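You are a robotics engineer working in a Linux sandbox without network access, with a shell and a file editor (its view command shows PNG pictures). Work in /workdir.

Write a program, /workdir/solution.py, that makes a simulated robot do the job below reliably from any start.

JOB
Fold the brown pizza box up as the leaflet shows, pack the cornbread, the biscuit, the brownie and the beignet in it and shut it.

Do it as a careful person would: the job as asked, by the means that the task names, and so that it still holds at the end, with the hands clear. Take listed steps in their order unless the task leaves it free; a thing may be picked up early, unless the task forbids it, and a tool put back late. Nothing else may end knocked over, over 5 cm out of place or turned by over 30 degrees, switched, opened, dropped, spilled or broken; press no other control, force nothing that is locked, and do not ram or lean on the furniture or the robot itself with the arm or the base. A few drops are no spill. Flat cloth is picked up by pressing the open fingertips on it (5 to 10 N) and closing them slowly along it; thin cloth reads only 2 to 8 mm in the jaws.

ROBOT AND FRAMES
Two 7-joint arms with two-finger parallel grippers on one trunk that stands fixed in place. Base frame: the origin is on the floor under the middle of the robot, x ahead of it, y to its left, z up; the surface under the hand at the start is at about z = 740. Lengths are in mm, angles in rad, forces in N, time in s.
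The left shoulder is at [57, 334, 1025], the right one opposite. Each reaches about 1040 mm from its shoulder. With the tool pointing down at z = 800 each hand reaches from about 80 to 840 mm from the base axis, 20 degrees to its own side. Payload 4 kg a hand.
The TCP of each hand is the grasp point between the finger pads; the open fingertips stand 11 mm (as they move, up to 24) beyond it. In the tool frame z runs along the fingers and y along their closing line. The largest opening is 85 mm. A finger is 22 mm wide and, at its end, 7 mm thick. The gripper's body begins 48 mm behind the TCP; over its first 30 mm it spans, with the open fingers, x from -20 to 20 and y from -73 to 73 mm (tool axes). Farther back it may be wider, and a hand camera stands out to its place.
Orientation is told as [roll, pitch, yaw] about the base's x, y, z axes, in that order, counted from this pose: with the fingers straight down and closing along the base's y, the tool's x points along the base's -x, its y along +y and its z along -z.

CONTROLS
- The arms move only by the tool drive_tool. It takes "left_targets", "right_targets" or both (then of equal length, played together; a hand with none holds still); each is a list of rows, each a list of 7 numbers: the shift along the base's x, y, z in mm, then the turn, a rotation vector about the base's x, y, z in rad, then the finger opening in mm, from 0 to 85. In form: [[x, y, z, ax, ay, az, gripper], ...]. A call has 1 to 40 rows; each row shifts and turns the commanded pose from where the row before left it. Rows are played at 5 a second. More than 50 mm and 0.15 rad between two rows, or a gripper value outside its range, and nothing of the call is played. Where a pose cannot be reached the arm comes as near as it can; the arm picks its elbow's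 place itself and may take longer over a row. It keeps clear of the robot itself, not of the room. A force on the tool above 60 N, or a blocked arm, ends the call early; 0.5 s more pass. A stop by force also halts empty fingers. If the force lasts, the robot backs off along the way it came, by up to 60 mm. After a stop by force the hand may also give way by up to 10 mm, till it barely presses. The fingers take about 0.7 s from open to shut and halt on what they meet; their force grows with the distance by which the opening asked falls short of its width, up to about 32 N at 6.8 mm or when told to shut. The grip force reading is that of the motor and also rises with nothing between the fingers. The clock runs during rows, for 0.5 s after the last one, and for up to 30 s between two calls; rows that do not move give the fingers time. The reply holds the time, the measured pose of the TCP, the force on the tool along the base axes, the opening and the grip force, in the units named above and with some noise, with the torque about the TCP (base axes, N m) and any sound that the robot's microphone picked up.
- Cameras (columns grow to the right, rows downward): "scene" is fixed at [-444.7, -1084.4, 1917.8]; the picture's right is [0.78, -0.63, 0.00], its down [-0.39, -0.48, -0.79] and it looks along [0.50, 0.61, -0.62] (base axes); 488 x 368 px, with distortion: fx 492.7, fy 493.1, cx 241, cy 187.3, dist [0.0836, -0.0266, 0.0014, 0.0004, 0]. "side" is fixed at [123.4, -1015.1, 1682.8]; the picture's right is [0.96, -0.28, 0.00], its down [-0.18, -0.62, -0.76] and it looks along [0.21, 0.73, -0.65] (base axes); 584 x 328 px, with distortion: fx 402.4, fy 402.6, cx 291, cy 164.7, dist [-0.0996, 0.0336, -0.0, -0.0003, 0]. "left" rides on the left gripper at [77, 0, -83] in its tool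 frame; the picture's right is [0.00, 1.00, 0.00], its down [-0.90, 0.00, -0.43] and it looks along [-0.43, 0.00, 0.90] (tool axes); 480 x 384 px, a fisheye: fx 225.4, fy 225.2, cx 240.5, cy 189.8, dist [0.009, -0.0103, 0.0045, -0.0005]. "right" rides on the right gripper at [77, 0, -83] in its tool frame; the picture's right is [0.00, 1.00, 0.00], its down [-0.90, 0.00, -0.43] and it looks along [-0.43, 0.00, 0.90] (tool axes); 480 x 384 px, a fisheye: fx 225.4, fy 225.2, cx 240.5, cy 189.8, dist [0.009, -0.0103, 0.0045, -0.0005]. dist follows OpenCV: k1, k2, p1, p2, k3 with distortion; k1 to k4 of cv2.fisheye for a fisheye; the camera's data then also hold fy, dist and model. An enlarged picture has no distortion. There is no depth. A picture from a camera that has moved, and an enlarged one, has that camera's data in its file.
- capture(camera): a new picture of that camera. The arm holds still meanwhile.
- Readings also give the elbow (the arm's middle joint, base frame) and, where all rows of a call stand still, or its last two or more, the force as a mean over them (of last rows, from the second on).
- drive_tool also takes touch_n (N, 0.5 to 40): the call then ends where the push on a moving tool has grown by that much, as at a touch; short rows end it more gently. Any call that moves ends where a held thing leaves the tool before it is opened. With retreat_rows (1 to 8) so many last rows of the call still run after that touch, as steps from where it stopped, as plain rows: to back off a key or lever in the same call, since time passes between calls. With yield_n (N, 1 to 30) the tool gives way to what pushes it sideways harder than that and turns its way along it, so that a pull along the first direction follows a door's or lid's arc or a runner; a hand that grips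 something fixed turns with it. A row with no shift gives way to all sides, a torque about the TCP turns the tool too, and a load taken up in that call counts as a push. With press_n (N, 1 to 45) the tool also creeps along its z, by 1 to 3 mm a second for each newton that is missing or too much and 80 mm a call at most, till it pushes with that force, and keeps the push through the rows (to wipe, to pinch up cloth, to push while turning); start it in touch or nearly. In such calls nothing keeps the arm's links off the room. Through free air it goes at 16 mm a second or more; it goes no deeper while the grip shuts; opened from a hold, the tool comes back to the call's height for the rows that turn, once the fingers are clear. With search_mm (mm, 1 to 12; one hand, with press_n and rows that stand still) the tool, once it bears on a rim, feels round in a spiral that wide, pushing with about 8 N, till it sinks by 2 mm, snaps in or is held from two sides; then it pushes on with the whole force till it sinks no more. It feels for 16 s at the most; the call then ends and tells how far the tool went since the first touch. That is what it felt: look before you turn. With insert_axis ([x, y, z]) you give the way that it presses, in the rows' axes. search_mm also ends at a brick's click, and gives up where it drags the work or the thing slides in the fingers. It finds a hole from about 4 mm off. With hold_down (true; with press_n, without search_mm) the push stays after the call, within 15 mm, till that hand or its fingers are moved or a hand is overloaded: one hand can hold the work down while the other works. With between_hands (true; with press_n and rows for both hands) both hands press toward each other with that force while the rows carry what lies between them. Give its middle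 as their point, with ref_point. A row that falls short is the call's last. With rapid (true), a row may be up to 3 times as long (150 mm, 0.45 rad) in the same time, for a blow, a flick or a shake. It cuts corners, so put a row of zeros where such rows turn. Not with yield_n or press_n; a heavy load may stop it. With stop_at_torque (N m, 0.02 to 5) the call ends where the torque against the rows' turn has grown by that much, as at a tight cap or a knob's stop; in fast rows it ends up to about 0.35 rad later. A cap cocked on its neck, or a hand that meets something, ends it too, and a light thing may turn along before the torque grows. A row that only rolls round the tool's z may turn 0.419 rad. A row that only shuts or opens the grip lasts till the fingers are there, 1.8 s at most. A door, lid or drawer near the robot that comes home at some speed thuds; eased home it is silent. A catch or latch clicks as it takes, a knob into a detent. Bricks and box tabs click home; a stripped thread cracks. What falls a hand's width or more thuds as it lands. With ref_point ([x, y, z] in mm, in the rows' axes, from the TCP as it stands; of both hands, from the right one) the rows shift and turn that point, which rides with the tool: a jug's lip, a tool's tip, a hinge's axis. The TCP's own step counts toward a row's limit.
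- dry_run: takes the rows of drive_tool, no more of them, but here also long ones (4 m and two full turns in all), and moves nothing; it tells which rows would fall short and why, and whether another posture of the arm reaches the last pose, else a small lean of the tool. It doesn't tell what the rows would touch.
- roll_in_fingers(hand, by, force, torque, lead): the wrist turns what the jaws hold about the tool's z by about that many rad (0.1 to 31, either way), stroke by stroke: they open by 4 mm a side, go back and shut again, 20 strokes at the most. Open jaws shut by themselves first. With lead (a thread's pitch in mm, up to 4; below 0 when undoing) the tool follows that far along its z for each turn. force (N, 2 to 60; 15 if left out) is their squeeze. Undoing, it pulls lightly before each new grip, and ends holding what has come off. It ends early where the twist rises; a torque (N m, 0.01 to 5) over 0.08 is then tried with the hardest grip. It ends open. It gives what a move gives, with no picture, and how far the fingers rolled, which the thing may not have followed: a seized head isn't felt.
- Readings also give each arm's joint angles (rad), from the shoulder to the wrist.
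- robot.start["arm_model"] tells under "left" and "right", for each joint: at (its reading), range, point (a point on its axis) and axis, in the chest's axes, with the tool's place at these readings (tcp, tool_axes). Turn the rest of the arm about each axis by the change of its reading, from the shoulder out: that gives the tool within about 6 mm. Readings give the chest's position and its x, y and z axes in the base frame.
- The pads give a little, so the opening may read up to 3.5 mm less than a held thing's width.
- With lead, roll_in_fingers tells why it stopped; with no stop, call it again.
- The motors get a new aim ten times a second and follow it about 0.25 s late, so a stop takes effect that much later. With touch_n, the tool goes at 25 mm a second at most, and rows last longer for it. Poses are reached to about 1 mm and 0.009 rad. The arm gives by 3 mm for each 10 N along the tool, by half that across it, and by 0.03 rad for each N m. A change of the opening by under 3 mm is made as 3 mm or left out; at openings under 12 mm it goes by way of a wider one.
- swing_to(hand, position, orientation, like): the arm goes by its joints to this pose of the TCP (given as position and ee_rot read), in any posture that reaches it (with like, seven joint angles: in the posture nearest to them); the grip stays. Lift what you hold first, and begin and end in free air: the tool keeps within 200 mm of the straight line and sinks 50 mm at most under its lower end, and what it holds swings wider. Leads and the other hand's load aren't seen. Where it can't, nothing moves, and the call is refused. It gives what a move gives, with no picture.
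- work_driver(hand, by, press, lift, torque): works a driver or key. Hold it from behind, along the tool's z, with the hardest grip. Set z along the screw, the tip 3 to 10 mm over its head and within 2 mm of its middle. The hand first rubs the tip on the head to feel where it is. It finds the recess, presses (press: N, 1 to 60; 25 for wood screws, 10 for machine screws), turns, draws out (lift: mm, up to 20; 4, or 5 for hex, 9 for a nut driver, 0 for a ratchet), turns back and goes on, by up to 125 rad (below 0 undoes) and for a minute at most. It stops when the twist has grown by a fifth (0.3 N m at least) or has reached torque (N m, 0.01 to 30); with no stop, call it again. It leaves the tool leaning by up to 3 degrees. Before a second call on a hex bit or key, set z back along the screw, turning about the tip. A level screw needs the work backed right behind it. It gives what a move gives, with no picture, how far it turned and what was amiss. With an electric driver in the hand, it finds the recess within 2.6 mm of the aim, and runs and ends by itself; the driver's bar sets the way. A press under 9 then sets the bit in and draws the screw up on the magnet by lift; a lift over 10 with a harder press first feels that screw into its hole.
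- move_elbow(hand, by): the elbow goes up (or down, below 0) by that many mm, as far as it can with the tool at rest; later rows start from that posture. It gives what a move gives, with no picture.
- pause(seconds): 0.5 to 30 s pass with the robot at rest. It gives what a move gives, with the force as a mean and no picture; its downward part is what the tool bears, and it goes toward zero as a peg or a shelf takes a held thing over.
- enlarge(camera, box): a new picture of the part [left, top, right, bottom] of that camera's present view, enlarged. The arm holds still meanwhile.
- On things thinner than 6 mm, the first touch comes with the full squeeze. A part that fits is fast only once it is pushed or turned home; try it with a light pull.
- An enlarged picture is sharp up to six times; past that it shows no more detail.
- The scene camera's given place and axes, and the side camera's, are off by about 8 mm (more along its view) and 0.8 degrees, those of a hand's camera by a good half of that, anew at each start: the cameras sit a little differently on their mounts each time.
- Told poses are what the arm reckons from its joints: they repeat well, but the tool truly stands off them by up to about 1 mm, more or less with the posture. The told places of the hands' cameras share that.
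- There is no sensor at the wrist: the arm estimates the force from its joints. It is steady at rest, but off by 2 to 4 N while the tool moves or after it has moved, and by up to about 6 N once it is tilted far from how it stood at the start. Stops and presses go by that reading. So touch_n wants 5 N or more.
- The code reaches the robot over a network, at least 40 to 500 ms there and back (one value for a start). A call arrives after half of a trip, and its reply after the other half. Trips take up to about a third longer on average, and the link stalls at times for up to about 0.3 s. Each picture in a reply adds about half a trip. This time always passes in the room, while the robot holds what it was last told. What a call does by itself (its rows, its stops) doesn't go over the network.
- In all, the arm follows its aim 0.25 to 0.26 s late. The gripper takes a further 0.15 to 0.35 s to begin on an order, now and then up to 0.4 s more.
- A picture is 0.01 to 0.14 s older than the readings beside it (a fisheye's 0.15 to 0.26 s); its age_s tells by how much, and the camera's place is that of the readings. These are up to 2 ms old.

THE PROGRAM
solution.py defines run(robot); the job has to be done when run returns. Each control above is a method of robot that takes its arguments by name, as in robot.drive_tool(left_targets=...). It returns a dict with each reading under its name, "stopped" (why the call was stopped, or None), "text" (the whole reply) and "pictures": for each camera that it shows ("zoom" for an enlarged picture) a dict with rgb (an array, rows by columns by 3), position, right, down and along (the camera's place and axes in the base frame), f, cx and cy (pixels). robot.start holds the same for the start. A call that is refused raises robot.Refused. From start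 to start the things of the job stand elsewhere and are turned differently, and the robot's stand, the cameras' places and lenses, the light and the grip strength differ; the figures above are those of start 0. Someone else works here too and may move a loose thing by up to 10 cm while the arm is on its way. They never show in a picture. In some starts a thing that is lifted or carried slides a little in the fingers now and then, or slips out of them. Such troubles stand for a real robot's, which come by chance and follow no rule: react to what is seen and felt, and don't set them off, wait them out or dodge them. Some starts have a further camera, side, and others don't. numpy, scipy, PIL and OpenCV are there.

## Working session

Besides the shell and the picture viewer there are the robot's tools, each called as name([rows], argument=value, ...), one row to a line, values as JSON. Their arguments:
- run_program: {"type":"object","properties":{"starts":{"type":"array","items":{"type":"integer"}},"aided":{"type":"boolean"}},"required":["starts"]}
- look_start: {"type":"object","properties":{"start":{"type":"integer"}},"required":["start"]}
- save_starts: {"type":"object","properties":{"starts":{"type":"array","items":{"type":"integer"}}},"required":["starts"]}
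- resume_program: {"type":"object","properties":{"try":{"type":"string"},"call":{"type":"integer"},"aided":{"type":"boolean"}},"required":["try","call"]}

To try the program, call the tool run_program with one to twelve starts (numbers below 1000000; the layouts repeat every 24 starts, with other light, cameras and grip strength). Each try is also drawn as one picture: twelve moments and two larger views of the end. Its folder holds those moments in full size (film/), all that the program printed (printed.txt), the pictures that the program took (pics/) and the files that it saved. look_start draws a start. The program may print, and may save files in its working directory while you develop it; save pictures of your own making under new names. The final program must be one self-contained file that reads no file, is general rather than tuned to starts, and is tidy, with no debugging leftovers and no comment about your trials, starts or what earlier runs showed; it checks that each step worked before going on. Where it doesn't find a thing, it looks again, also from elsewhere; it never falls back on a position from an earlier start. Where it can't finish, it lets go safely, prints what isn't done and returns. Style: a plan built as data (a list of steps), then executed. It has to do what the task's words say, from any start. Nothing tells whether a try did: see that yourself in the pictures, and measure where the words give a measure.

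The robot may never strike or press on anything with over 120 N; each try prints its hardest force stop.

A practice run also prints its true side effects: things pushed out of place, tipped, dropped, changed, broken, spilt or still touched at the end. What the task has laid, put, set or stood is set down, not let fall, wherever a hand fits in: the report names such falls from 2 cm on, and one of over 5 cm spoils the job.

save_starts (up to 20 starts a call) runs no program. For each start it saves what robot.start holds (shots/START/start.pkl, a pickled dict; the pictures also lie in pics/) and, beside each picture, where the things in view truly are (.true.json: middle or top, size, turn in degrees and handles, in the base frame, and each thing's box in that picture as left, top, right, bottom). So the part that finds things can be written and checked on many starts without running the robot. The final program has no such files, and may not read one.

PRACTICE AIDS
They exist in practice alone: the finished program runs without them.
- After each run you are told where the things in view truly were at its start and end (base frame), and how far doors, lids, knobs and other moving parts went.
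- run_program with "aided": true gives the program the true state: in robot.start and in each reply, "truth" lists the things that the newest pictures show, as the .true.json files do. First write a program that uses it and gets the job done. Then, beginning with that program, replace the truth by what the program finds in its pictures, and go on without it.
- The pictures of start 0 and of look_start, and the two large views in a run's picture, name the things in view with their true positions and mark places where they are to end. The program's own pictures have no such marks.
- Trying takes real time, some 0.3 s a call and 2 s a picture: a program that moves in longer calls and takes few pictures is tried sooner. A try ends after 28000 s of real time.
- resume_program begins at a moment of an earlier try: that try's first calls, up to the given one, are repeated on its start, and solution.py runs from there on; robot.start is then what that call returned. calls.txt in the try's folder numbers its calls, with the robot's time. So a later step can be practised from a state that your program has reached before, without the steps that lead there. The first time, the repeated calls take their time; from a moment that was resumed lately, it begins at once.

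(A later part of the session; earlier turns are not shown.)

```bash
cd /workdir/work; cat s_vision.py
```

```text
# ---------------------------------------------------------------- seeing

LEAST_STEP = 0.04
LEAFLET_INSET = 260  # from the table's near edge
TONES = {"table": (0, 0, 0), "board": (-0.19, 0.01, 0), "card": (0.17, 0.02, 0.02),
         **{name: kind.tone for name, kind in FOODS.items()}}


def sample(image, pixels):
    pixels = np.asarray(pixels, np.float32)
    flat = pixels.reshape(-1, pixels.shape[-2], 2)
    return cv2.remap(image, flat, None, cv2.INTER_LINEAR).reshape(pixels.shape[:-1] + image.shape[2:])


class Camera:
    """How far a hand's camera sits off its told pose, and the table's colour in its pictures."""

    def __init__(self):
        self.mount = np.zeros(6)
        self.table_colour = np.full(3, 100.0)


class View:
    """One picture of a hand's fisheye camera."""

    def __init__(self, hand, camera, picture, pose):
        self.hand, self.camera, self.mount, self.lens = hand, camera, camera.mount, picture
        self.told_axes = np.array([picture["right"], picture["down"], picture["along"]]).T
        self.rgb = cv2.GaussianBlur(picture["rgb"].astype(np.float32), (0, 0), 0.8)
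        rows, columns = np.indices(self.rgb.shape[:2])
        self.offsets = np.dstack([(columns - picture["cx"]) / picture["f"], (rows - picture["cy"]) / picture["fy"]])
        clear = np.linalg.norm(self.offsets, axis=2) < 1.03
        (left, row), (right, _) = self.project([pose.position + pose.axes @ (11, y, tip_length(pose.opening))
                                                for y in (-pose.opening / 2, pose.opening / 2)])
        beside_jaws = np.maximum(left - columns, columns - right)
        clear &= rows < row + np.where(beside_jaws < -7, 100, np.clip(beside_jaws - 36, -8, 30))
        self.clear = clear.astype(np.float32)
        self.balance()

    def balance(self):
        """Express each pixel's tone as warmth, greenness and brightness relative to the table."""
        table = self.camera.table_colour
        red, green, blue = np.moveaxis(self.rgb * (table.mean() / table), 2, 0)
        total = red + green + blue + 30
        self.tones = np.dstack([(red - blue) / total, 1.5 * (2 * green - red - blue) / total,
                                0.08 * np.log(total / (table.sum() + 30))]).astype(np.float32)
        self.warmth = np.ascontiguousarray(self.tones[..., 0])

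    def likeness(self, name):
        """From -1 to 1: how much nearer each pixel's tone is to this thing's than to any other's."""
        gaps = {thing: np.linalg.norm(self.tones - np.float32(tone), axis=2) for thing, tone in TONES.items()}
        own = gaps.pop(name)
        return np.clip((np.min(list(gaps.values()), 0) - own) / 0.03, -1, 1) * self.clear

    def at(self, image, points):
        """An image's values where these points show; NaN where they do not."""
        pixels = self.project(points)
        return np.where(sample(self.clear, pixels) > 0.99, sample(image, pixels), np.nan)

    def distort(self, angle):
        return angle * np.polyval([*self.lens["dist"][::-1], 1], np.minimum(angle, 1.5) ** 2)

    def project(self, points, mount=None):
        lens, mount = self.lens, self.mount if mount is None else mount
        local = ((np.asarray(points) - lens["position"]) @ self.told_axes - mount[:3]) @ turn(mount[3:], 1)
        off_axis = np.hypot(local[..., 0], local[..., 1]) + 1e-9
        scale = self.distort(np.arctan2(off_axis, local[..., 2])) / off_axis
        return local[..., :2] * scale[..., None] * (lens["f"], lens["fy"]) + (lens["cx"], lens["cy"])

    def ground(self, height=0):
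        """Where the ray of each pixel meets the level this high above the table."""
        radius = np.linalg.norm(self.offsets, axis=2) + 1e-9
        angles = np.linspace(0, 1.5, 60)
        angle = np.interp(radius, self.distort(angles), angles)
        rays = np.dstack([self.offsets * (np.sin(angle) / radius)[..., None], np.cos(angle)])
        rays = rays @ (self.told_axes @ turn(self.mount[3:], 1)).T
        eye = self.lens["position"] + self.told_axes @ self.mount[:3]
        return eye[:2] + rays[..., :2] * ((eye[2] - TABLE - height) / np.maximum(-rays[..., 2:], 0.05))

    def cover(self, solids):
        """The pixels that solids hide. Each is a stack of rings: (layers, points, 3)."""
        mask = np.zeros(self.clear.shape, np.uint8)
        ends = np.cumsum([solid.shape[1] for solid in solids])[:-1]
        pixels = (np.clip(self.project(np.hstack(solids)), -2000, 2000) * 8).astype(np.int32)
        for rings in np.split(pixels, ends, axis=1):
            for ring in rings:
                cv2.fillPoly(mask, [np.ascontiguousarray(ring)], 1, shift=3)
        return mask

    def silhouette(self, solids):
        """Ring points on the visible outline of solids: their indices and outward normals."""
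        covered = self.cover(solids).astype(np.float32)
        rings = [self.project(solid) for solid in solids]
        ahead, behind = (np.hstack([np.roll(ring, k, 1) - ring for ring in rings]).mean(0) * -k for k in (-1, 1))
        lengths = np.linalg.norm(ahead, axis=1) * np.linalg.norm(behind, axis=1)
        straight = np.flatnonzero((lengths > 0.5) & ((ahead * behind).sum(1) > 0.9 * lengths))
        normals = (ahead + behind)[straight] @ [[0, 1], [-1, 0]]
        normals /= np.linalg.norm(normals, axis=1, keepdims=True)
        points, normals = np.r_[straight, straight], np.r_[normals, -normals]
        pixels = np.hstack(rings)
        layers = (pixels[:, points] * normals).sum(2).argmax(0)
        probes = pixels[layers, points][:, None] + normals[:, None] * np.array([-3, 2.5, 5])[:, None]
        inside = sample(covered, probes) > 0.5
        keep = inside[:, 0] & ~inside[:, 1:].any(1) & (sample(self.clear, probes) > 0.99).all(1)
        return layers[keep], points[keep], normals[keep]

    def edges(self, pixels, normals, reach):
        """How far along each normal the warmth steps down most, and by how much."""
        steps = np.arange(-reach - 2.5, reach + 2.6, 0.5)
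        line = pixels[:, None] + normals[:, None] * steps[:, None]
        profile = np.mean([sample(self.warmth, line + normals[:, None, ::-1] * (k, -k)) for k in (-1.5, 0, 1.5)], 0)
        drop = cv2.filter2D(profile, -1, np.array([[1, 2, 2, 1, 0, -1, -2, -2, -1]]) / 6)
        best = drop[:, 5:-5].argmax(1) + 5
        before, top, after = (drop[np.arange(len(drop)), best + k] for k in (-1, 0, 1))
        return steps[best] + np.clip(0.25 * (after - before) / np.maximum(2 * top - before - after, 1e-6), -0.5, 0.5), top


def climb(score, state, steps, rounds):
    """Pattern search: move along one axis at a time while the score grows, then halve the steps."""
    best, steps = score(state), np.array(steps, float)
    for _ in range(rounds):
        moves = [np.eye(len(state))[i] * steps[i] * sign for i in np.flatnonzero(steps) for sign in (1, -1)]
        for _ in range(12):
            scores = [score(state + move) for move in moves]
            if max(scores) <= best:
                break
            best, state = max(scores), state + moves[int(np.argmax(scores))]
        steps /= 2
    return state


def fit_outline(shape, state, spread, views, reaches=(8, 5, 3, 2, 2)):
    """Fit the outline of shape(state) to where the warmth steps down in the views.

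    `spread` tells how far each number of the state may be off. With twelve more numbers in
    it, the mounts of both cameras are fitted too. Returns the state and the share of the
    outline that lies on an edge."""
    size, spread = len(state), np.asarray(spread, float)
    mounts = {view.hand: view.mount for view in views}
    values = np.concatenate([state, *[mounts.get(hand, np.zeros(6)) for hand in HANDS]])
    prior, free, share = values.copy(), np.flatnonzero(spread), 0.0

    def pixels(values, picks):
        points = np.hstack(shape(values[:size]))
        return [view.project(points[layer, index], values[size + 6 * HANDS.index(view.hand):][:6])
                for view, (layer, index, _) in picks]

    for reach in reaches:
        solids = shape(values[:size])
        picks = [(view, view.silhouette(solids)) for view in views]
        picks = [(view, pick) for view, pick in picks if len(pick[0])]
        if sum(len(pick[0]) for _, pick in picks) < 15:
            return state, 0.0
        now = pixels(values, picks)
        misses, drops = np.hstack([view.edges(at, pick[2], reach) for at, (view, pick) in zip(now, picks)])
        now, normals = np.vstack(now), np.vstack([pick[2] for _, pick in picks])
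        slopes = np.array([((np.vstack(pixels(values + np.eye(len(values))[i] * 0.05, picks)) - now) * normals).sum(1)
                           for i in free]).T / 0.05
        change, stiffness = np.zeros(len(free)), 4 / spread[free] ** 2
        for _ in range(6):
            left_over = misses - slopes @ change
            weights = (drops > LEAST_STEP) / (1 + (left_over / (0.3 * reach)) ** 2) ** 2
            weighted = slopes.T * weights
            change = np.linalg.solve(weighted @ slopes + np.diag(stiffness),
                                     weighted @ misses + stiffness * (prior - values)[free])
        values[free] += change
        share = np.mean((drops > LEAST_STEP) & (np.abs(left_over) < 1.5))
        for hand, mount in mounts.items():
            mount[:] = values[size + 6 * HANDS.index(hand):][:6]
    return values[:size], share


def ring(outline, spacing=5):
    corners = np.array(outline, float)
    return np.vstack([np.linspace(a, b, int(np.linalg.norm(b - a) / spacing) + 1, endpoint=False)
                      for a, b in zip(corners, np.roll(corners, -1, 0))])


def stack(rings, heights):
    return np.array([np.c_[points, np.full(len(points), z)] for points, z in zip(rings, heights)])


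FLAT_SOLIDS = {name: stack([ring(panel.outline)] * 3, (0, CARD / 2, CARD)) for name, panel in PANELS.items()}


def box_shape(state):
    box = Box()
    box.state = state
    return [FLAT_SOLIDS[name] @ axes.T + shift for name, (axes, shift) in box.bends().items()]


def level(xs, ys, height):
    return np.dstack([*np.meshgrid(xs, ys, indexing="ij"), np.full((len(xs), len(ys)), TABLE + height)])


def seen_mean(layers):
    """The mean of the values that were seen, 0 where there is none."""
    return np.nansum(layers, 0) / np.maximum(np.isfinite(layers).sum(0), 1)


def footprint(box, xs, ys):
    """The cells of a grid on the table that lie under the box."""
    mask = np.zeros((len(xs), len(ys)), np.uint8)
    for solid in box_shape(box.state):
        cells = (solid[0, :, 1::-1] - (ys[0], xs[0])) / (xs[1] - xs[0])
        cv2.fillPoly(mask, [np.round(cells).astype(np.int32)], 1)
    return mask


def grown(mask, cells):
    return cv2.dilate(mask.astype(np.uint8), np.ones((2 * cells + 1,) * 2))


def overlap(solids, images):
    """The sum of each view's image over the pixels that the solids cover."""
    return sum(float(image[view.cover(solids) > 0].sum()) for view, image in images.items())


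def find_blank(views):
    """The flat blank, as the place where its shape is warmest against its surroundings."""
    xs, ys, around = np.arange(50, 950, 4), np.arange(-950, 550, 4), np.arange(-420, 421, 4)
    layers = np.array([view.at(view.warmth, level(xs, ys, CARD)) for view in views])
    warmth = np.clip(seen_mean(layers), -0.1, 0.2).astype(np.float32)
    best, box = 0.05, None
    for yaw in range(-60, 61, 2):
        inside = footprint(Box(yaw=yaw), around, around)
        rim, margin = (grown(1 - inside, 5) & inside), grown(inside, 5) - inside
        contrast = cv2.filter2D(warmth, -1, rim / rim.sum() - margin / margin.sum())
        i, j = np.unravel_index(contrast.argmax(), contrast.shape)
        if contrast[i, j] > best:
            best, box = contrast[i, j], Box(xs[i], ys[j], yaw)
    if box is None:
        raise Trouble("the blank is not in sight")
    return box


def calibrate(cameras, views, box):
    """Take the cameras' mounts and the table's colour from views of the flat blank."""
    for camera in cameras.values():
        camera.mount[:] = 0
    spread = np.r_[20, 20, 5, np.zeros(len(box.angles)), [5, 5, 5, 0.5, 0.5, 0.5] * 2]
    box.state, _ = fit_outline(box_shape, box.state, spread, views, (12, 8, 5, 3, 2, 2))
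    for view in views:
        state, share = fit_outline(box_shape, box.state, spread[:3], [view])
        if share < 0.4 or np.abs(state - box.state).max() > 4:
            raise Trouble("the views of the blank do not agree")
    for hand, camera in cameras.items():
        margins = []
        for view in [view for view in views if view.hand == hand]:
            inside = view.cover(box_shape(box.state))
            margin = (grown(inside, 25) > grown(inside, 5)) & (view.clear > 0)
            margins.append(view.rgb[margin & (view.warmth < np.median(view.warmth[inside > 0]) - 0.11)])
        camera.table_colour = np.median(np.vstack(margins), 0)
    for view in views:
        view.balance()


def map_table(views, box):
    """The x of the table's near edge, and the y at which other things begin to stand on it."""
    xs, ys = box.place[0] + np.arange(-400, 400, 3), box.place[1] + np.arange(-700, 700, 3)
    layers = np.array([np.abs(view.at(view.warmth, level(xs, ys, 0))) for view in views])
    blank = grown(footprint(box, xs, ys), 3) > 0
    bare = (layers < 0.028).any(0) & ~blank
    taken = np.isfinite(layers).any(0) & ~bare & ~blank
    first = 4 + np.argmax([(bare[i + 2] & bare[i + 4] & taken[i - 2] & taken[i - 4]).sum()
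                           for i in range(4, len(xs) // 2)])
    things = cv2.erode(taken[first + 5:first + 100].astype(np.uint8), np.ones((5, 5))).any(0)
    return xs[first], min(ys[things & (ys > box.place[1])], default=ys[-1]) - 6


def track_box(box, views, table_edge, loose, unsure):
    """Fit the box to new views. Unsure panels may stand at any angle, loose ones a little off."""
    images = {view: np.clip((view.warmth - 0.08) / 0.04, -1, view.ground()[..., 0] > table_edge) * view.clear
              for view in views}
    names = ["x", "y", "yaw", *box.angles]
    expected = box.state

    def score(state):
        return overlap(box_shape(state), images) - 3 * np.abs(state - expected).sum()

    state = climb(score, expected, np.r_[16, 16, 4, np.zeros(len(box.angles))], 3)
    for name in list(unsure) * 2:
        state = max((np.where(np.array(names) == name, angle, state)
                     for angle in (box.angles[name], *range(0, 91, 6))), key=score)
    if unsure:
        state = climb(score, state, [4, 4, 1] + [4 * (name in unsure) for name in box.angles], 2)
    spread = [10, 10, 3] + [10 if name in unsure else 3 * (name in loose) for name in box.angles]
    state, _ = fit_outline(box_shape, state, spread, views)
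    covered = overlap(box_shape(state), {view: np.abs(image) for view, image in images.items()})
    if overlap(box_shape(state), images) < 0.7 * covered or covered < 2000:
        raise Trouble("the box is not in sight")
    box.state = np.r_[state[:3], np.maximum(state[3:], 0)]


def food_shape(kind, place, rest):
    """A pastry as a stack of rounded rectangles."""
    bearings = np.arange(7.5, 360, 15)
    rim = np.c_[cos(bearings), sin(bearings)]
    outline = ring(np.sign(rim) * (np.array(kind.size[:2]) / 2 - kind.corner) + kind.corner * rim, 4)
    rings = [outline * scale for scale in (kind.top, 1, 1, kind.top)]
    return [Frame(*place).world(stack(rings, rest + kind.size[2] * np.array([0.03, 0.35, 0.65, 0.97])))]


def spot_food(view, name, box, table_edge):
    """Where a pastry lies in a view, or None."""
    kind, likeness = FOODS[name], view.likeness(name)
    xs, ys = table_edge + np.arange(6, 380, 3), view.lens["position"][1] + np.arange(-240, 240, 3)
    on_table = view.ground()[..., 0] > table_edge
    alike = view.at(np.maximum(likeness, 0) * on_table, level(xs, ys, kind.size[2] + BOARD / 2))
    radii = 3 * np.hypot(*np.mgrid[-17:18, -17:18])

    def mean(area):
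        seen = cv2.filter2D(np.isfinite(alike).astype(np.float32), -1, area / area.sum())
        return cv2.filter2D(np.nan_to_num(alike), -1, area / area.sum()) / np.maximum(seen, 0.5)

    contrast = cv2.blur(mean(radii < 20) - 2 * mean((radii > 38) & (radii < 52)), (3, 3))
    blobs = cv2.morphologyEx((alike > 0).astype(np.uint8), cv2.MORPH_OPEN, np.ones((3, 3)))
    _, labels, sizes, _ = cv2.connectedComponentsWithStats(blobs)
    too_large = 3 * sizes[:, 2:4].max(1)[labels] > 100
    at_leaflet = (xs[:, None] > table_edge + LEAFLET_INSET) & (footprint(box, xs, ys) == 0)
    contrast[too_large | at_leaflet] = 0
    i, j = np.unravel_index(contrast.argmax(), contrast.shape)
    if contrast[i, j] < 0.5:
        return None
    food = Food(name, xs[i], ys[j])
    beside = food.world(stack([ring(mirrored([(38, -38), (38, 38)]))], [BOARD]))
    if np.all(np.abs(box.local(food.origin)[:2]) < 86):
        food.rest = CARD
    elif seen_mean(np.sign(view.at(view.likeness("board"), beside).ravel())) > -0.6:
        food.rest = BOARD
    images = {view: cv2.GaussianBlur(likeness, (0, 0), 2.5)}

    def shape(place):
        return food_shape(kind, place, food.rest)

    def score(place):
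        return overlap([solid[0 if kind.top == 1 else -1:] for solid in shape(place)], images)

    starts = [climb(score, food.place + (0, 0, yaw), (4, 4, 0), 2) for yaw in range(0, 180, 15)]
    food.place = climb(score, max(starts, key=score), (2, 2, 6), 3)
    if food.rest != CARD:
        food.place, _ = fit_outline(shape, food.place, (5, 5, 20), [view], (5, 3, 2))
    return food
```

```bash
cd /workdir/work; cat s_skills.py
```

```text
# ---------------------------------------------------------------- handling the card

def watch(job, unsure=()):
    """Raise both hands over the box and look at all of it."""
    arms, box = job.arms, job.box

    def above(hand, v, lean):
        return box.tip((0, v, 175), holder_axes(box, hand, (0, v, 175), lean))

    arms.travel(**{hand: arms.raised(hand, 130) for hand in HANDS})
    for _ in range(3):
        lid_is_up = box.angles["back wall"] > 12
        arms.travel(left=above("left", 20 if job.locked else 45, 4),
                    right=box.tip((0, -330, 270), tool(180, 0, -15)) if lid_is_up else above("right", -200, 4))
        if job.look(unsure) < 30:
            return
    raise Trouble("the box does not stay in place")


def hover(job, stance):
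    """Go to the poses that stance() gives and make sure that the box is still under them."""
    job.arms.travel(**stance())
    if job.look() > 12:
        raise Trouble("the box has been moved")


def drag(job, goal):
    """Slide the box toward a place with a fingertip near each of its ends."""
    arms, box = job.arms, job.box

    def pick(choices, deepest):
        return next((v for v in choices if 25 < box.world((0, v, 0))[0] - job.table_edge < deepest), choices[-1])

    spots = {"left": pick((30, -20) if box.angles["near front ear"] > 30 else (125, 60, 0), 250),
             "right": pick((-270, -230, -190), 320)}

    def route():
        stretch = max(np.linalg.norm(Frame(*goal).world((0, v, 0)) - box.world((0, v, 0))) for v in spots.values())
        way = (goal - box.place) * min(stretch + 4, 130) / stretch
        return [Frame(*(box.place + way * t)) for t in np.linspace(0, 1, 7)]

    axes = {hand: Frame().reachable(hand, [frame.world((0, v, -TABLE)) for frame in route()],
                                    tool(WORK_YAW[hand], 0, 5 * SIDE[hand])) for hand, v in spots.items()}

    def fingers(frame, height):
        return {hand: frame.tip((0, v, height), frame.axes.T @ axes[hand]) for hand, v in spots.items()}

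    hover(job, lambda: fingers(box, 110))
    arms.travel(25, **fingers(box, 17))
    shifts = {hand: [frame.world((0, v, 0)) - box.world((0, v, 0)) for frame in route()[1:]] for hand, v in spots.items()}
    ways = {hand: np.linalg.norm(shifts[hand][-1]) for hand in HANDS}
    arms.press({hand: 8 + 10 * ways[hand] / max(ways.values()) for hand in HANDS})  # the pivot bears less
    arms.follow(8, **{hand: [arms.shifted(hand, shift) for shift in shifts[hand]] for hand in HANDS})
    box.place = route()[-1].place
    watch(job)


Station = namedtuple("Station", "inset clearance most_y least_x", defaults=[0])


def square_up(job, station):
    """Bring the box square to the table, `inset` in from its edge and clear of other things."""
    goal = np.array([max(job.table_edge + station.inset, station.least_x),
                     min(job.free_until - station.clearance, station.most_y), 0])
    for _ in range(8):
        if np.all(np.abs(job.box.place - goal) < (8, 15, 3)):
            return
        drag(job, goal)
    raise Trouble("the box does not slide into place")


def holder_axes(box, hand, point, lean):
    return box.reachable(hand, [point], tool(WORK_YAW[hand], 0, lean * SIDE[hand]))


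def lift_edge(job, hand, finger, outward, length, angle):
    """Push a fingertip against a flat panel's edge and lift it by friction, so that it stays ajar.

    finger(out, height) is the pose with the fingertip this far out from the hinge."""
    arms, outward = job.arms, job.box.axes @ outward
    arms.follow(3, **{OTHER[hand]: arms.shifted(OTHER[hand], 3.5 * outward)})
    for overlap in (13, 14, 15, 16):
        arms.follow(5, **{hand: finger(length + 7, -4.5)})
        idle = arms.force(hand)
        arms.follow(3, **{hand: finger(length - overlap, -4.5)})
        arms.follow(5, **{hand: [finger(length * cos(a) - overlap * cos(a / 2), (length - 0.3 * overlap) * sin(a))
                                 for a in range(0, angle + 1, 5)]})
        bears = (arms.force(hand) - idle) @ outward > 4
        arms.follow(12, **{hand: [finger(length + 10, length * sin(angle)), finger(length + 12, 9)]})
        if bears:
            return


Crease = namedtuple("Crease", "hand yaw hinge length holder peak hold lean late_lean")
CREASES = {
    "far wall": Crease("right", 90, (86.5, -10), 54.5, (-20, 10), 153, 8, 0, 18),
    "near wall": Crease("left", 270, (-86.5, 10), 54.5, (20, -10), 155, 8, 0, 18),
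    "near wing": Crease("left", 270, (-82.4, -222), 45.6, (20, -245), 159, 8, 10, 18),
    "far wing": Crease("right", 90, (82.4, -250), 45.6, (-20, -230), 155, 8, 0, 18),
    "flap": Crease("right", 180, (0, -320), 45.5, (0, -215), 125, 0, 0, 0),
}


def crease(job, name, attempt=0):
    """Fold a panel up from the table and overbend it, so that it springs back to upright."""
    arms, box, spec = job.arms, job.box, CREASES[name]
    hand, holder, length = spec.hand, OTHER[spec.hand], spec.length
    hinge, outward = np.array([*spec.hinge, 0]), np.array([*PANELS[name].outward, 0])
    upright = tool(spec.yaw)
    pad_back = (0, -7 * np.sign(upright[:, 1] @ outward), 0)

    def leaned(lean):
        return turn(np.cross(Z, outward), 2) @ tool(spec.yaw, 0, lean * SIDE[hand])

    least = next((lean for lean in range(spec.lean, 34, 2) if np.linalg.norm(
        box.to_wrist(hand, hinge + outward * length / 2, leaned(lean))) < FULL_STRETCH), 34)

    def finger(out, height, late=0):
        lean = least + late * max(spec.late_lean - least, 0)
        return box.tip(hinge + outward * out + Z * (height + 8.5 * sin(lean)), leaned(lean), 0, pad_back)

    def against(angle):
        radius, gap = length - 12, np.interp(angle, [90, 130], [7, 1.5])
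        return finger(radius * cos(angle) + gap * sin(angle), radius * sin(angle) - gap * cos(angle),
                      np.interp(angle, [90, 120], [0.5, 1]))

    def hold(height):
        return box.tip((*spec.holder, height), holder_axes(box, holder, (*spec.holder, 0), 24))

    hover(job, lambda: {hand: finger(length + 8, 100), holder: hold(100)})
    arms.travel(25, **{hand: finger(length + 8, 12), holder: hold(18)})
    arms.press({holder: 35})
    is_creased = box.angles[name] > 60
    if not is_creased:
        lift_edge(job, hand, finger, outward, length, 50)
    scale = length / 54.5
    arms.follow(6, **{hand: [finger(length + 11, 0), finger(length - 7, 0), finger(length - 11, 10 * scale),
                             finger(length - 17 * scale, 20 * scale), finger(25.5 * scale, 31 * scale, 0.2),
                             finger(13.5, length - 15.5, 0.4), against(90)]})
    peak = spec.peak + 4 * attempt * is_creased
    arms.follow(10, **{hand: [against(a) for a in np.linspace(95, peak, 7)]})
    if spec.hold:
        arms.wait(spec.hold)
    arms.follow(15, **{hand: [against(a) for a in np.linspace(peak, 90, 5)]
                       + [finger(length - 12, length - 10, 1), finger(length - 12, 100, 1)]})
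    arms.travel(**{holder: arms.raised(holder, 100)})
    box.angles[name] = 0.56 * peak
    watch(job, [name])


EARS = {end: (f"far {end} ear", f"near {end} ear") for end in ("back", "front")}
EAR_FOLDED = 60


def fold_ears(job, end, attempt=0):
    """Sweep the two ears at one end of the side walls in over the floor."""
    arms, box = job.arms, job.box
    e = 1 if end == "front" else -1
    hand = "left" if end == "front" else "right"
    holder = OTHER[hand]

    def finger(s, angle, height=22):
        axes = box.reachable(hand, [(125 * s, 135 * e, 22), (40 * s, 60 * e, 22)], tool(WORK_YAW[hand], 0, 8 * e))
        along, normal = np.array([-sin(angle), cos(angle)]), np.array([cos(angle), sin(angle)])
        thickness = max(np.abs(normal) @ (7, 11), np.abs(normal) @ (13.5, 7.5)) + CARD / 2
        u, v = np.array([86.5, 88.3]) + 45 * along + thickness * normal
        return box.tip((u * s, v * e, height), axes)

    def brace(s, height):
        """On the floor, with the knuckle where it keeps the wall from tipping in: there the ear would jam."""
        axes = holder_axes(box, holder, (53 * s, -44 * e, 0), 18)
        return box.tip((53 * s + 52 * axes[0, 2], -44 * e, height), axes)

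    for s, name in zip((1, -1), EARS[end]):
        if box.angles[name] > EAR_FOLDED:
            continue
        hover(job, lambda: {hand: finger(s, -35, 110), holder: brace(s, 110)})
        arms.travel(25, **{hand: finger(s, -35), holder: brace(s, 18)})
        arms.press({holder: 28})
        arms.follow(10, **{hand: [finger(s, a) for a in range(-30, 146, 5)]})
        arms.wait(8)
        arms.follow(15, **{hand: [finger(s, a) for a in range(145, 54, -15)] + [finger(s, 55, 110)]})
        arms.travel(**{holder: arms.raised(holder, 110)})
        box.angles[name] = 83
    watch(job, EARS[end])


FRONT = ("front wall", "wall top", "inner wall")
LOCKED = dict.fromkeys([*FRONT, "near wall", "far wall", "near front ear", "far front ear"], 90)


def roll_front(job, attempt=0):
    """Raise the front wall, roll the inner wall over the ears and press its tabs home."""
    arms, box = job.arms, job.box
    press_spot = (-68, 84, 55)
    tilt = next((t for t in range(0, 24, 2) if np.linalg.norm(
        box.to_wrist("right", press_spot, tool(90, t - 12, -30))) > REACH[0]), 24)

    def pusher(v, height, opening=0, lean=2):
        return box.tip((0, v, height), tool(180, 0, lean), opening, (0, opening / 2 + 7, 0))

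    def swing(radius, angle, dv=0, dz=0, opening=0, lean=2):
        return pusher(91.5 + radius * cos(angle) + dv, radius * sin(angle) + dz, opening, lean)

    def jaws(v, height, opening, lean=0):
        return box.tip((0, v, height), tool(180, 0, lean), opening, (0, -opening / 2, 0))

    def hold(height):
        return box.tip((0, -30, height), holder_axes(box, "right", (0, -30, 0), 15))

    hover(job, lambda: dict(left=pusher(215, 100), right=hold(100)))
    arms.travel(25, left=pusher(214, 12), right=hold(18))
    arms.press({"right": 35})
    lift_edge(job, "left", lambda out, height: pusher(151.5 + out, height), Y, 55.5, 60)
    arms.follow(6, left=[pusher(208, 8), pusher(198, 18), swing(104, 26, 6, -17, 0, 6), swing(104, 35, 6, -19, 0, 12)])
    arms.follow(8, left=[swing(104, a, 5, -22, 0, 12) for a in (45, 55, 62)])
    arms.follow(8, left=[swing(91, 70, 3, -4, 20, 12), swing(91, 85, 2, 0, 38, 12),
                         swing(91, 97, 0, 0, 38, 16), swing(91, 108, 0, 0, 38, 20)])
    idle = arms.force("left")
    arms.follow(6, left=[jaws(98, 62, 38, 20), jaws(94, 52, 38, 20), jaws(94, 42, 38, 20)])
    for height, opening, lean in ((32, 38, 12), (26, 36, 6), (22, 30, 0), (19, 22, 0), (17, 14, 0)):
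        arms.follow(6, 1, left=jaws(94, height, opening, lean))
        if height == 26 and (arms.force("left") - idle)[2] < 8:
            raise Trouble("the wall has slipped off the finger")
    arms.set_opening("left", 5)
    arms.follow(2, left=box.tip((0, 88, 12), tool(180, tilt), 5))

    def presser(height):
        return box.tip((*press_spot[:2], height), tool(90, tilt - 12, -30), 0, (6, 0, 0))

    arms.travel(right=arms.raised("right", 70))
    arms.follow(right=presser(88))
    arms.travel(15, right=presser(76))
    arms.press({"right": 40})
    arms.wait(8)
    arms.travel(right=[presser(88), hold(130)])
    arms.let_go("left", 45)
    box.angles.update(LOCKED)
    watch(job, FRONT)
    job.locked = arms.clicks >= 2 and all(abs(box.angles[name] - 90) < 20 for name in FRONT)
    if job.locked:
        box.angles.update(LOCKED)


def raise_back(job, attempt=0):
    """Swing the lid up by its flap, so that the back wall is creased against the ears."""
    arms, box = job.arms, job.box

    def grip(angle, opening, out=0):
        lean = min(box.angles["flap"] - 90 + angle, 25)
        radius = 228.5 + 2 * min(angle / 20, 1)
        return box.tip((0, -91.5 - radius * cos(angle) + (16 + out) * sin(lean),
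                        1.5 + radius * sin(angle) + (16 + out) * cos(lean)), tool(180, 0, lean), opening)

    def hold(height):
        return box.tip((0, 20, height), holder_axes(box, "left", (0, 20, 0), 24))

    start = max(box.angles["back wall"], 0)
    hover(job, lambda: dict(left=hold(100), right=grip(start, 30, 80)))
    arms.travel(25, left=hold(18), right=grip(start, 30, 40))
    arms.press({"left": 28}, right=grip(start, 30))
    arms.follow(still=4, right=grip(start, 0))
    arms.follow(20, right=[grip(a, 0) for a in np.linspace(start + 5, 92, 18)])
    arms.wait(8)
    arms.follow(20, right=[grip(a, 0) for a in np.linspace(87, 52, 8)])
    arms.follow(still=3, right=grip(52, 30))
    arms.adopt("right")
    arms.travel(right=grip(52, 30, 60), left=arms.raised("left", 100))
    box.angles.update({"back wall": 35, "flap": 56})
    watch(job, ["back wall"])


LID = ("back wall", "lid", "flap", "near wing", "far wing")


def shut_lid(job, attempt=0):
    """Bring the lid over with one open hand while the other tucks the flap in."""
    arms, box = job.arms, job.box

    def closer(angle, radius, opening, lean, out=0):
        """The front finger on the lid, which has swung this far; the other behind the back wall."""
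        along, outside = np.array([-cos(angle), sin(angle)]), np.array([-sin(angle), -cos(angle)])
        root = np.array([-91.5, 1.5]) + 55 * (along if angle <= 90 else np.array([0, 1]))
        face = np.clip(-4 * outside @ (cos(lean), -sin(lean)), -1, 1)
        return box.tip((0, *(root + radius * along + (1.5 + out) * outside)), tool(180, 0, lean), opening,
                       (0, -(opening / 2 + 3.5 + 3.5 * face), 0))

    def rising(angle):
        return closer(angle, 135 - 0.9 * (angle - 50), max(angle - 60, 0), -60 + 0.55 * (angle - 50))

    def falling(angle):
        return closer(angle, np.interp(angle, [90, 150, 186], [99, 76, 74]), np.interp(angle, [90, 130], [30, 85]),
                      np.interp(angle, [90, 140], [-38, -30]))

    def tucker(v, height, lean):
        return box.tip((0, v, height), tool(270, 0, lean), 0, (-11, 0, 0))

    def hold(height):
        return box.tip((0, 80, height), tool(270, 0, 38))

    hover(job, lambda: dict(left=hold(120), right=box.tip((0, -330, 260), tool(180, 0, -20))))
    arms.travel(left=hold(78), right=box.tip((0, -300, 110), tool(180, 0, -58)))
    arms.press({"left": 26}, right=closer(50, 135, 0, -60, 25))
    arms.follow(15, right=[rising(a) for a in range(50, 91, 5)])
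    arms.follow(12, right=[falling(a) for a in range(95, 141, 5)])
    arms.travel(20, left=[hold(74), tucker(130, 72, 38), tucker(130, 78, 0)])
    arms.follow(8, right=[falling(a) for a in range(145, 161, 5)])
    arms.follow(6, left=[tucker(112, 78, 0), tucker(100, 70, 4), tucker(88, 64, 10), tucker(77, 63, 15)])
    arms.follow(3, right=[falling(168), falling(175)])
    arms.travel(15, left=[tucker(100, 66, 15), tucker(130, 100, 15)])
    arms.follow(3, right=falling(183))
    arms.wait(8)
    arms.travel(8, right=[arms.shifted("right", box.axes @ (0, -6, 10)), arms.shifted("right", box.axes @ (0, -20, 90))])
    box.angles.update({"back wall": 89, "lid": 92, "flap": 88})
    watch(job, LID[1:])


# ---------------------------------------------------------------- handling the food

# Heights of the fingertips above the ground that a pastry lies on, and above the table.
GRIP_HEIGHT, RELEASE_HEIGHT, CARRY_HEIGHT = 10, 14, 82
LEAST_GRIP = 0.9  # N
Grip = namedtuple("Grip", "heading lean width")


def seek(job, name):
    """Look down where a pastry was last seen, and then along the table."""
    last = [job.foods[name].place[:2]] if name in job.foods else []
    sweep = [(job.table_edge + 140, job.box.place[1] + v) for v in (420, 280, 140, 0)]
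    for x, y in last + sweep:
        point = (x, y - 30, 190)
        job.arms.travel(left=Frame().tip(point, Frame().reachable("left", [point], tool(260))))
        if name in job.look_at_food():
            return job.foods[name]
    raise Trouble(f"the {name} is not in sight")


def jaw_axes(heading, lean):
    """The left hand's axes, leaned toward its camera so that the pads stay upright."""
    return turn(Z, heading - 270) @ tool(270, 0, lean)


def pinches(job, food, grip):
    """How often the faces that a grip takes have been pinched before: they may be dented."""
    return sum(abs(wrap(grip.heading - heading, 180)) < 40 for heading in job.pinched[food.name])


def choose_grip(job, food):
    """The grip that reaches both a pastry and its spot, on fresh faces and with room for the fingers."""
    box, here = job.box, Frame(*food.place[:2])
    others = [other for other in job.foods.values() if other is not food]
    faces = range(0, 360, 15 if 2 * food.kind.corner >= food.kind.size[0] else 90)
    grips = [Grip((food.place[2] + face) % 360, lean, food.kind.size[1 - face // 90 % 2])
             for face in faces for lean in range(0, 25, 2)]

    def cost(grip):
        axes, level_axes = jaw_axes(grip.heading, grip.lean), jaw_axes(grip.heading, 0)
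        strain = sum(here.beyond_reach("left", (0, 0, z), axes)
                     + box.beyond_reach("left", (*food.kind.spot, z), jaw_axes(270, grip.lean)) for z in (20, 90))
        fingers = here.world(np.array([(x, y * (grip.width / 2 + 14), 0) for x in (-11, 0, 11) for y in (-1, 1)]) @ level_axes.T)
        room = min([other.distance(fingers).min() for other in others] + [3])
        if food.rest == CARD:
            room = min(room, 80 - np.abs(box.local(fingers)[:, :2]).max())
        camera_depth = here.world(axes @ (110, 0, -100))[0] - job.table_edge
        return (2 * strain + 10 * (3 - room) + grip.lean + abs(grip.heading - 245) / 8
                + max(camera_depth - LEAFLET_INSET, 0) + 25 * pinches(job, food, grip))

    return min((grip for grip in grips if 113 < grip.heading < 297), key=cost)


INNER_RIM = stack([ring(mirrored([(78, -84), (78, 76)]))], [0])


def is_packed(job, name):
    """Whether a pastry was last seen lying on the box's floor, clear of where the lid tucks in."""
    food = job.foods.get(name)
    return food is not None and food.rest == CARD and food.distance(job.box.world(INNER_RIM)).min() > 0


def is_on_spot(job, name):
    return is_packed(job, name) and np.abs(job.box.local(job.foods[name].origin)[:2] - FOODS[name].spot).max() < 15


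def grasp(job, food, grip):
    """Shut the left hand lightly on a pastry and tell the opening."""
    arms = job.arms
    opening = grip.width - food.kind.squeeze - 1.2 * pinches(job, food, grip)
    job.pinched[food.name].append(grip.heading)
    arms.follow(still=10, left=arms.aim["left"]._replace(opening=opening))
    forces = []
    for _ in range(3):
        arms.wait(0.5)
        forces.append(arms.reply["left_grasp_force"])
    if np.mean(forces) < LEAST_GRIP:
        raise Trouble(f"the fingers do not feel the {food.name}")
    return opening


def in_hand(job, name):
    """Whether a pastry's top shows between the left hand's fingers."""
    view, pose = job.views(["left"])[0], job.arms.measured("left")
    x, y, z = pose.position + pose.axes[:, 2] * tip_length(pose.opening)
    patch = level(x + np.arange(-12, 13, 3), y + np.arange(-12, 13, 3), z - TABLE - GRIP_HEIGHT + FOODS[name].size[2])
    return seen_mean(view.at(view.likeness(name), patch).ravel()) > -0.2


def still_there(job, name, tolerance):
    """A pastry as it is seen now. It has to be about where it was, across and along the closing line."""
    food = spot_food(job.views(["left"])[0], name, job.box, job.table_edge)
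    axes = job.arms.aim["left"].axes[:, :2]
    if food is None or np.any(np.abs((food.origin - job.foods[name].origin) @ axes) > tolerance):
        raise Trouble(f"the {name} has been moved")
    return food


def pack(job, name, attempt=0):
    """Lift a pastry with a light grip and set it down on its spot in the box."""
    arms, box = job.arms, job.box
    food = seek(job, name)

    def jaws(frame, point, heading, opening):
        return frame.tip(point, jaw_axes(heading, grip.lean), grip.width)._replace(opening=opening)

    def over(height, opening):
        return jaws(Frame(*food.place[:2]), (0, 0, height), grip.heading, opening)

    def inside(height, opening, v=food.kind.spot[1]):
        return jaws(box, (food.kind.spot[0], v, height), 270, opening)

    def carry(pose):
        arms.travel(20, left=pose)
        if not in_hand(job, name):
            raise Trouble(f"the {name} is not in the hand")

    def set_down(pose, rest):
        carry(pose(CARRY_HEIGHT, opening))
        arms.follow(4, touch=7, left=pose(rest + RELEASE_HEIGHT + 8, opening))
        arms.follow(4, left=pose(rest + RELEASE_HEIGHT, opening))
        arms.let_go("left", grip.width + 6)
        arms.travel(20, left=pose(110, grip.width + 6))

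    grip = choose_grip(job, food)
    arms.travel(left=over(135, grip.width + 12))
    food = job.foods[name] = still_there(job, name, 12)
    grip = choose_grip(job, food)
    arms.travel(25, left=over(100, grip.width + 12))
    arms.travel(25, left=over(food.rest + food.kind.size[2] + 10, grip.width + 12))
    still_there(job, name, (16, 6))
    arms.follow(2, touch=6, left=over(food.rest + (RELEASE_HEIGHT if food.rest == CARD else GRIP_HEIGHT), grip.width + 12))
    still_there(job, name, (18, 10))
    opening = grasp(job, food, grip)
    del job.foods[name]
    try:
        carry(over(CARRY_HEIGHT, opening))
        carry(inside(CARRY_HEIGHT, opening, 140))
        job.look(hands=["right"])
        set_down(inside, CARD)
    except Trouble:
        if in_hand(job, name):
            arms.travel(15, left=arms.raised("left", CARRY_HEIGHT))
            set_down(over, food.rest)
        raise
    watch(job)
    job.look_at_food()


def repack(job, attempt=0):
    """Look into the box once more and put back whatever does not lie in it."""
    job.foods.clear()
    watch(job)
    job.look_at_food()
    for name in FOODS:
        if not is_packed(job, name):
            pack(job, name)
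```

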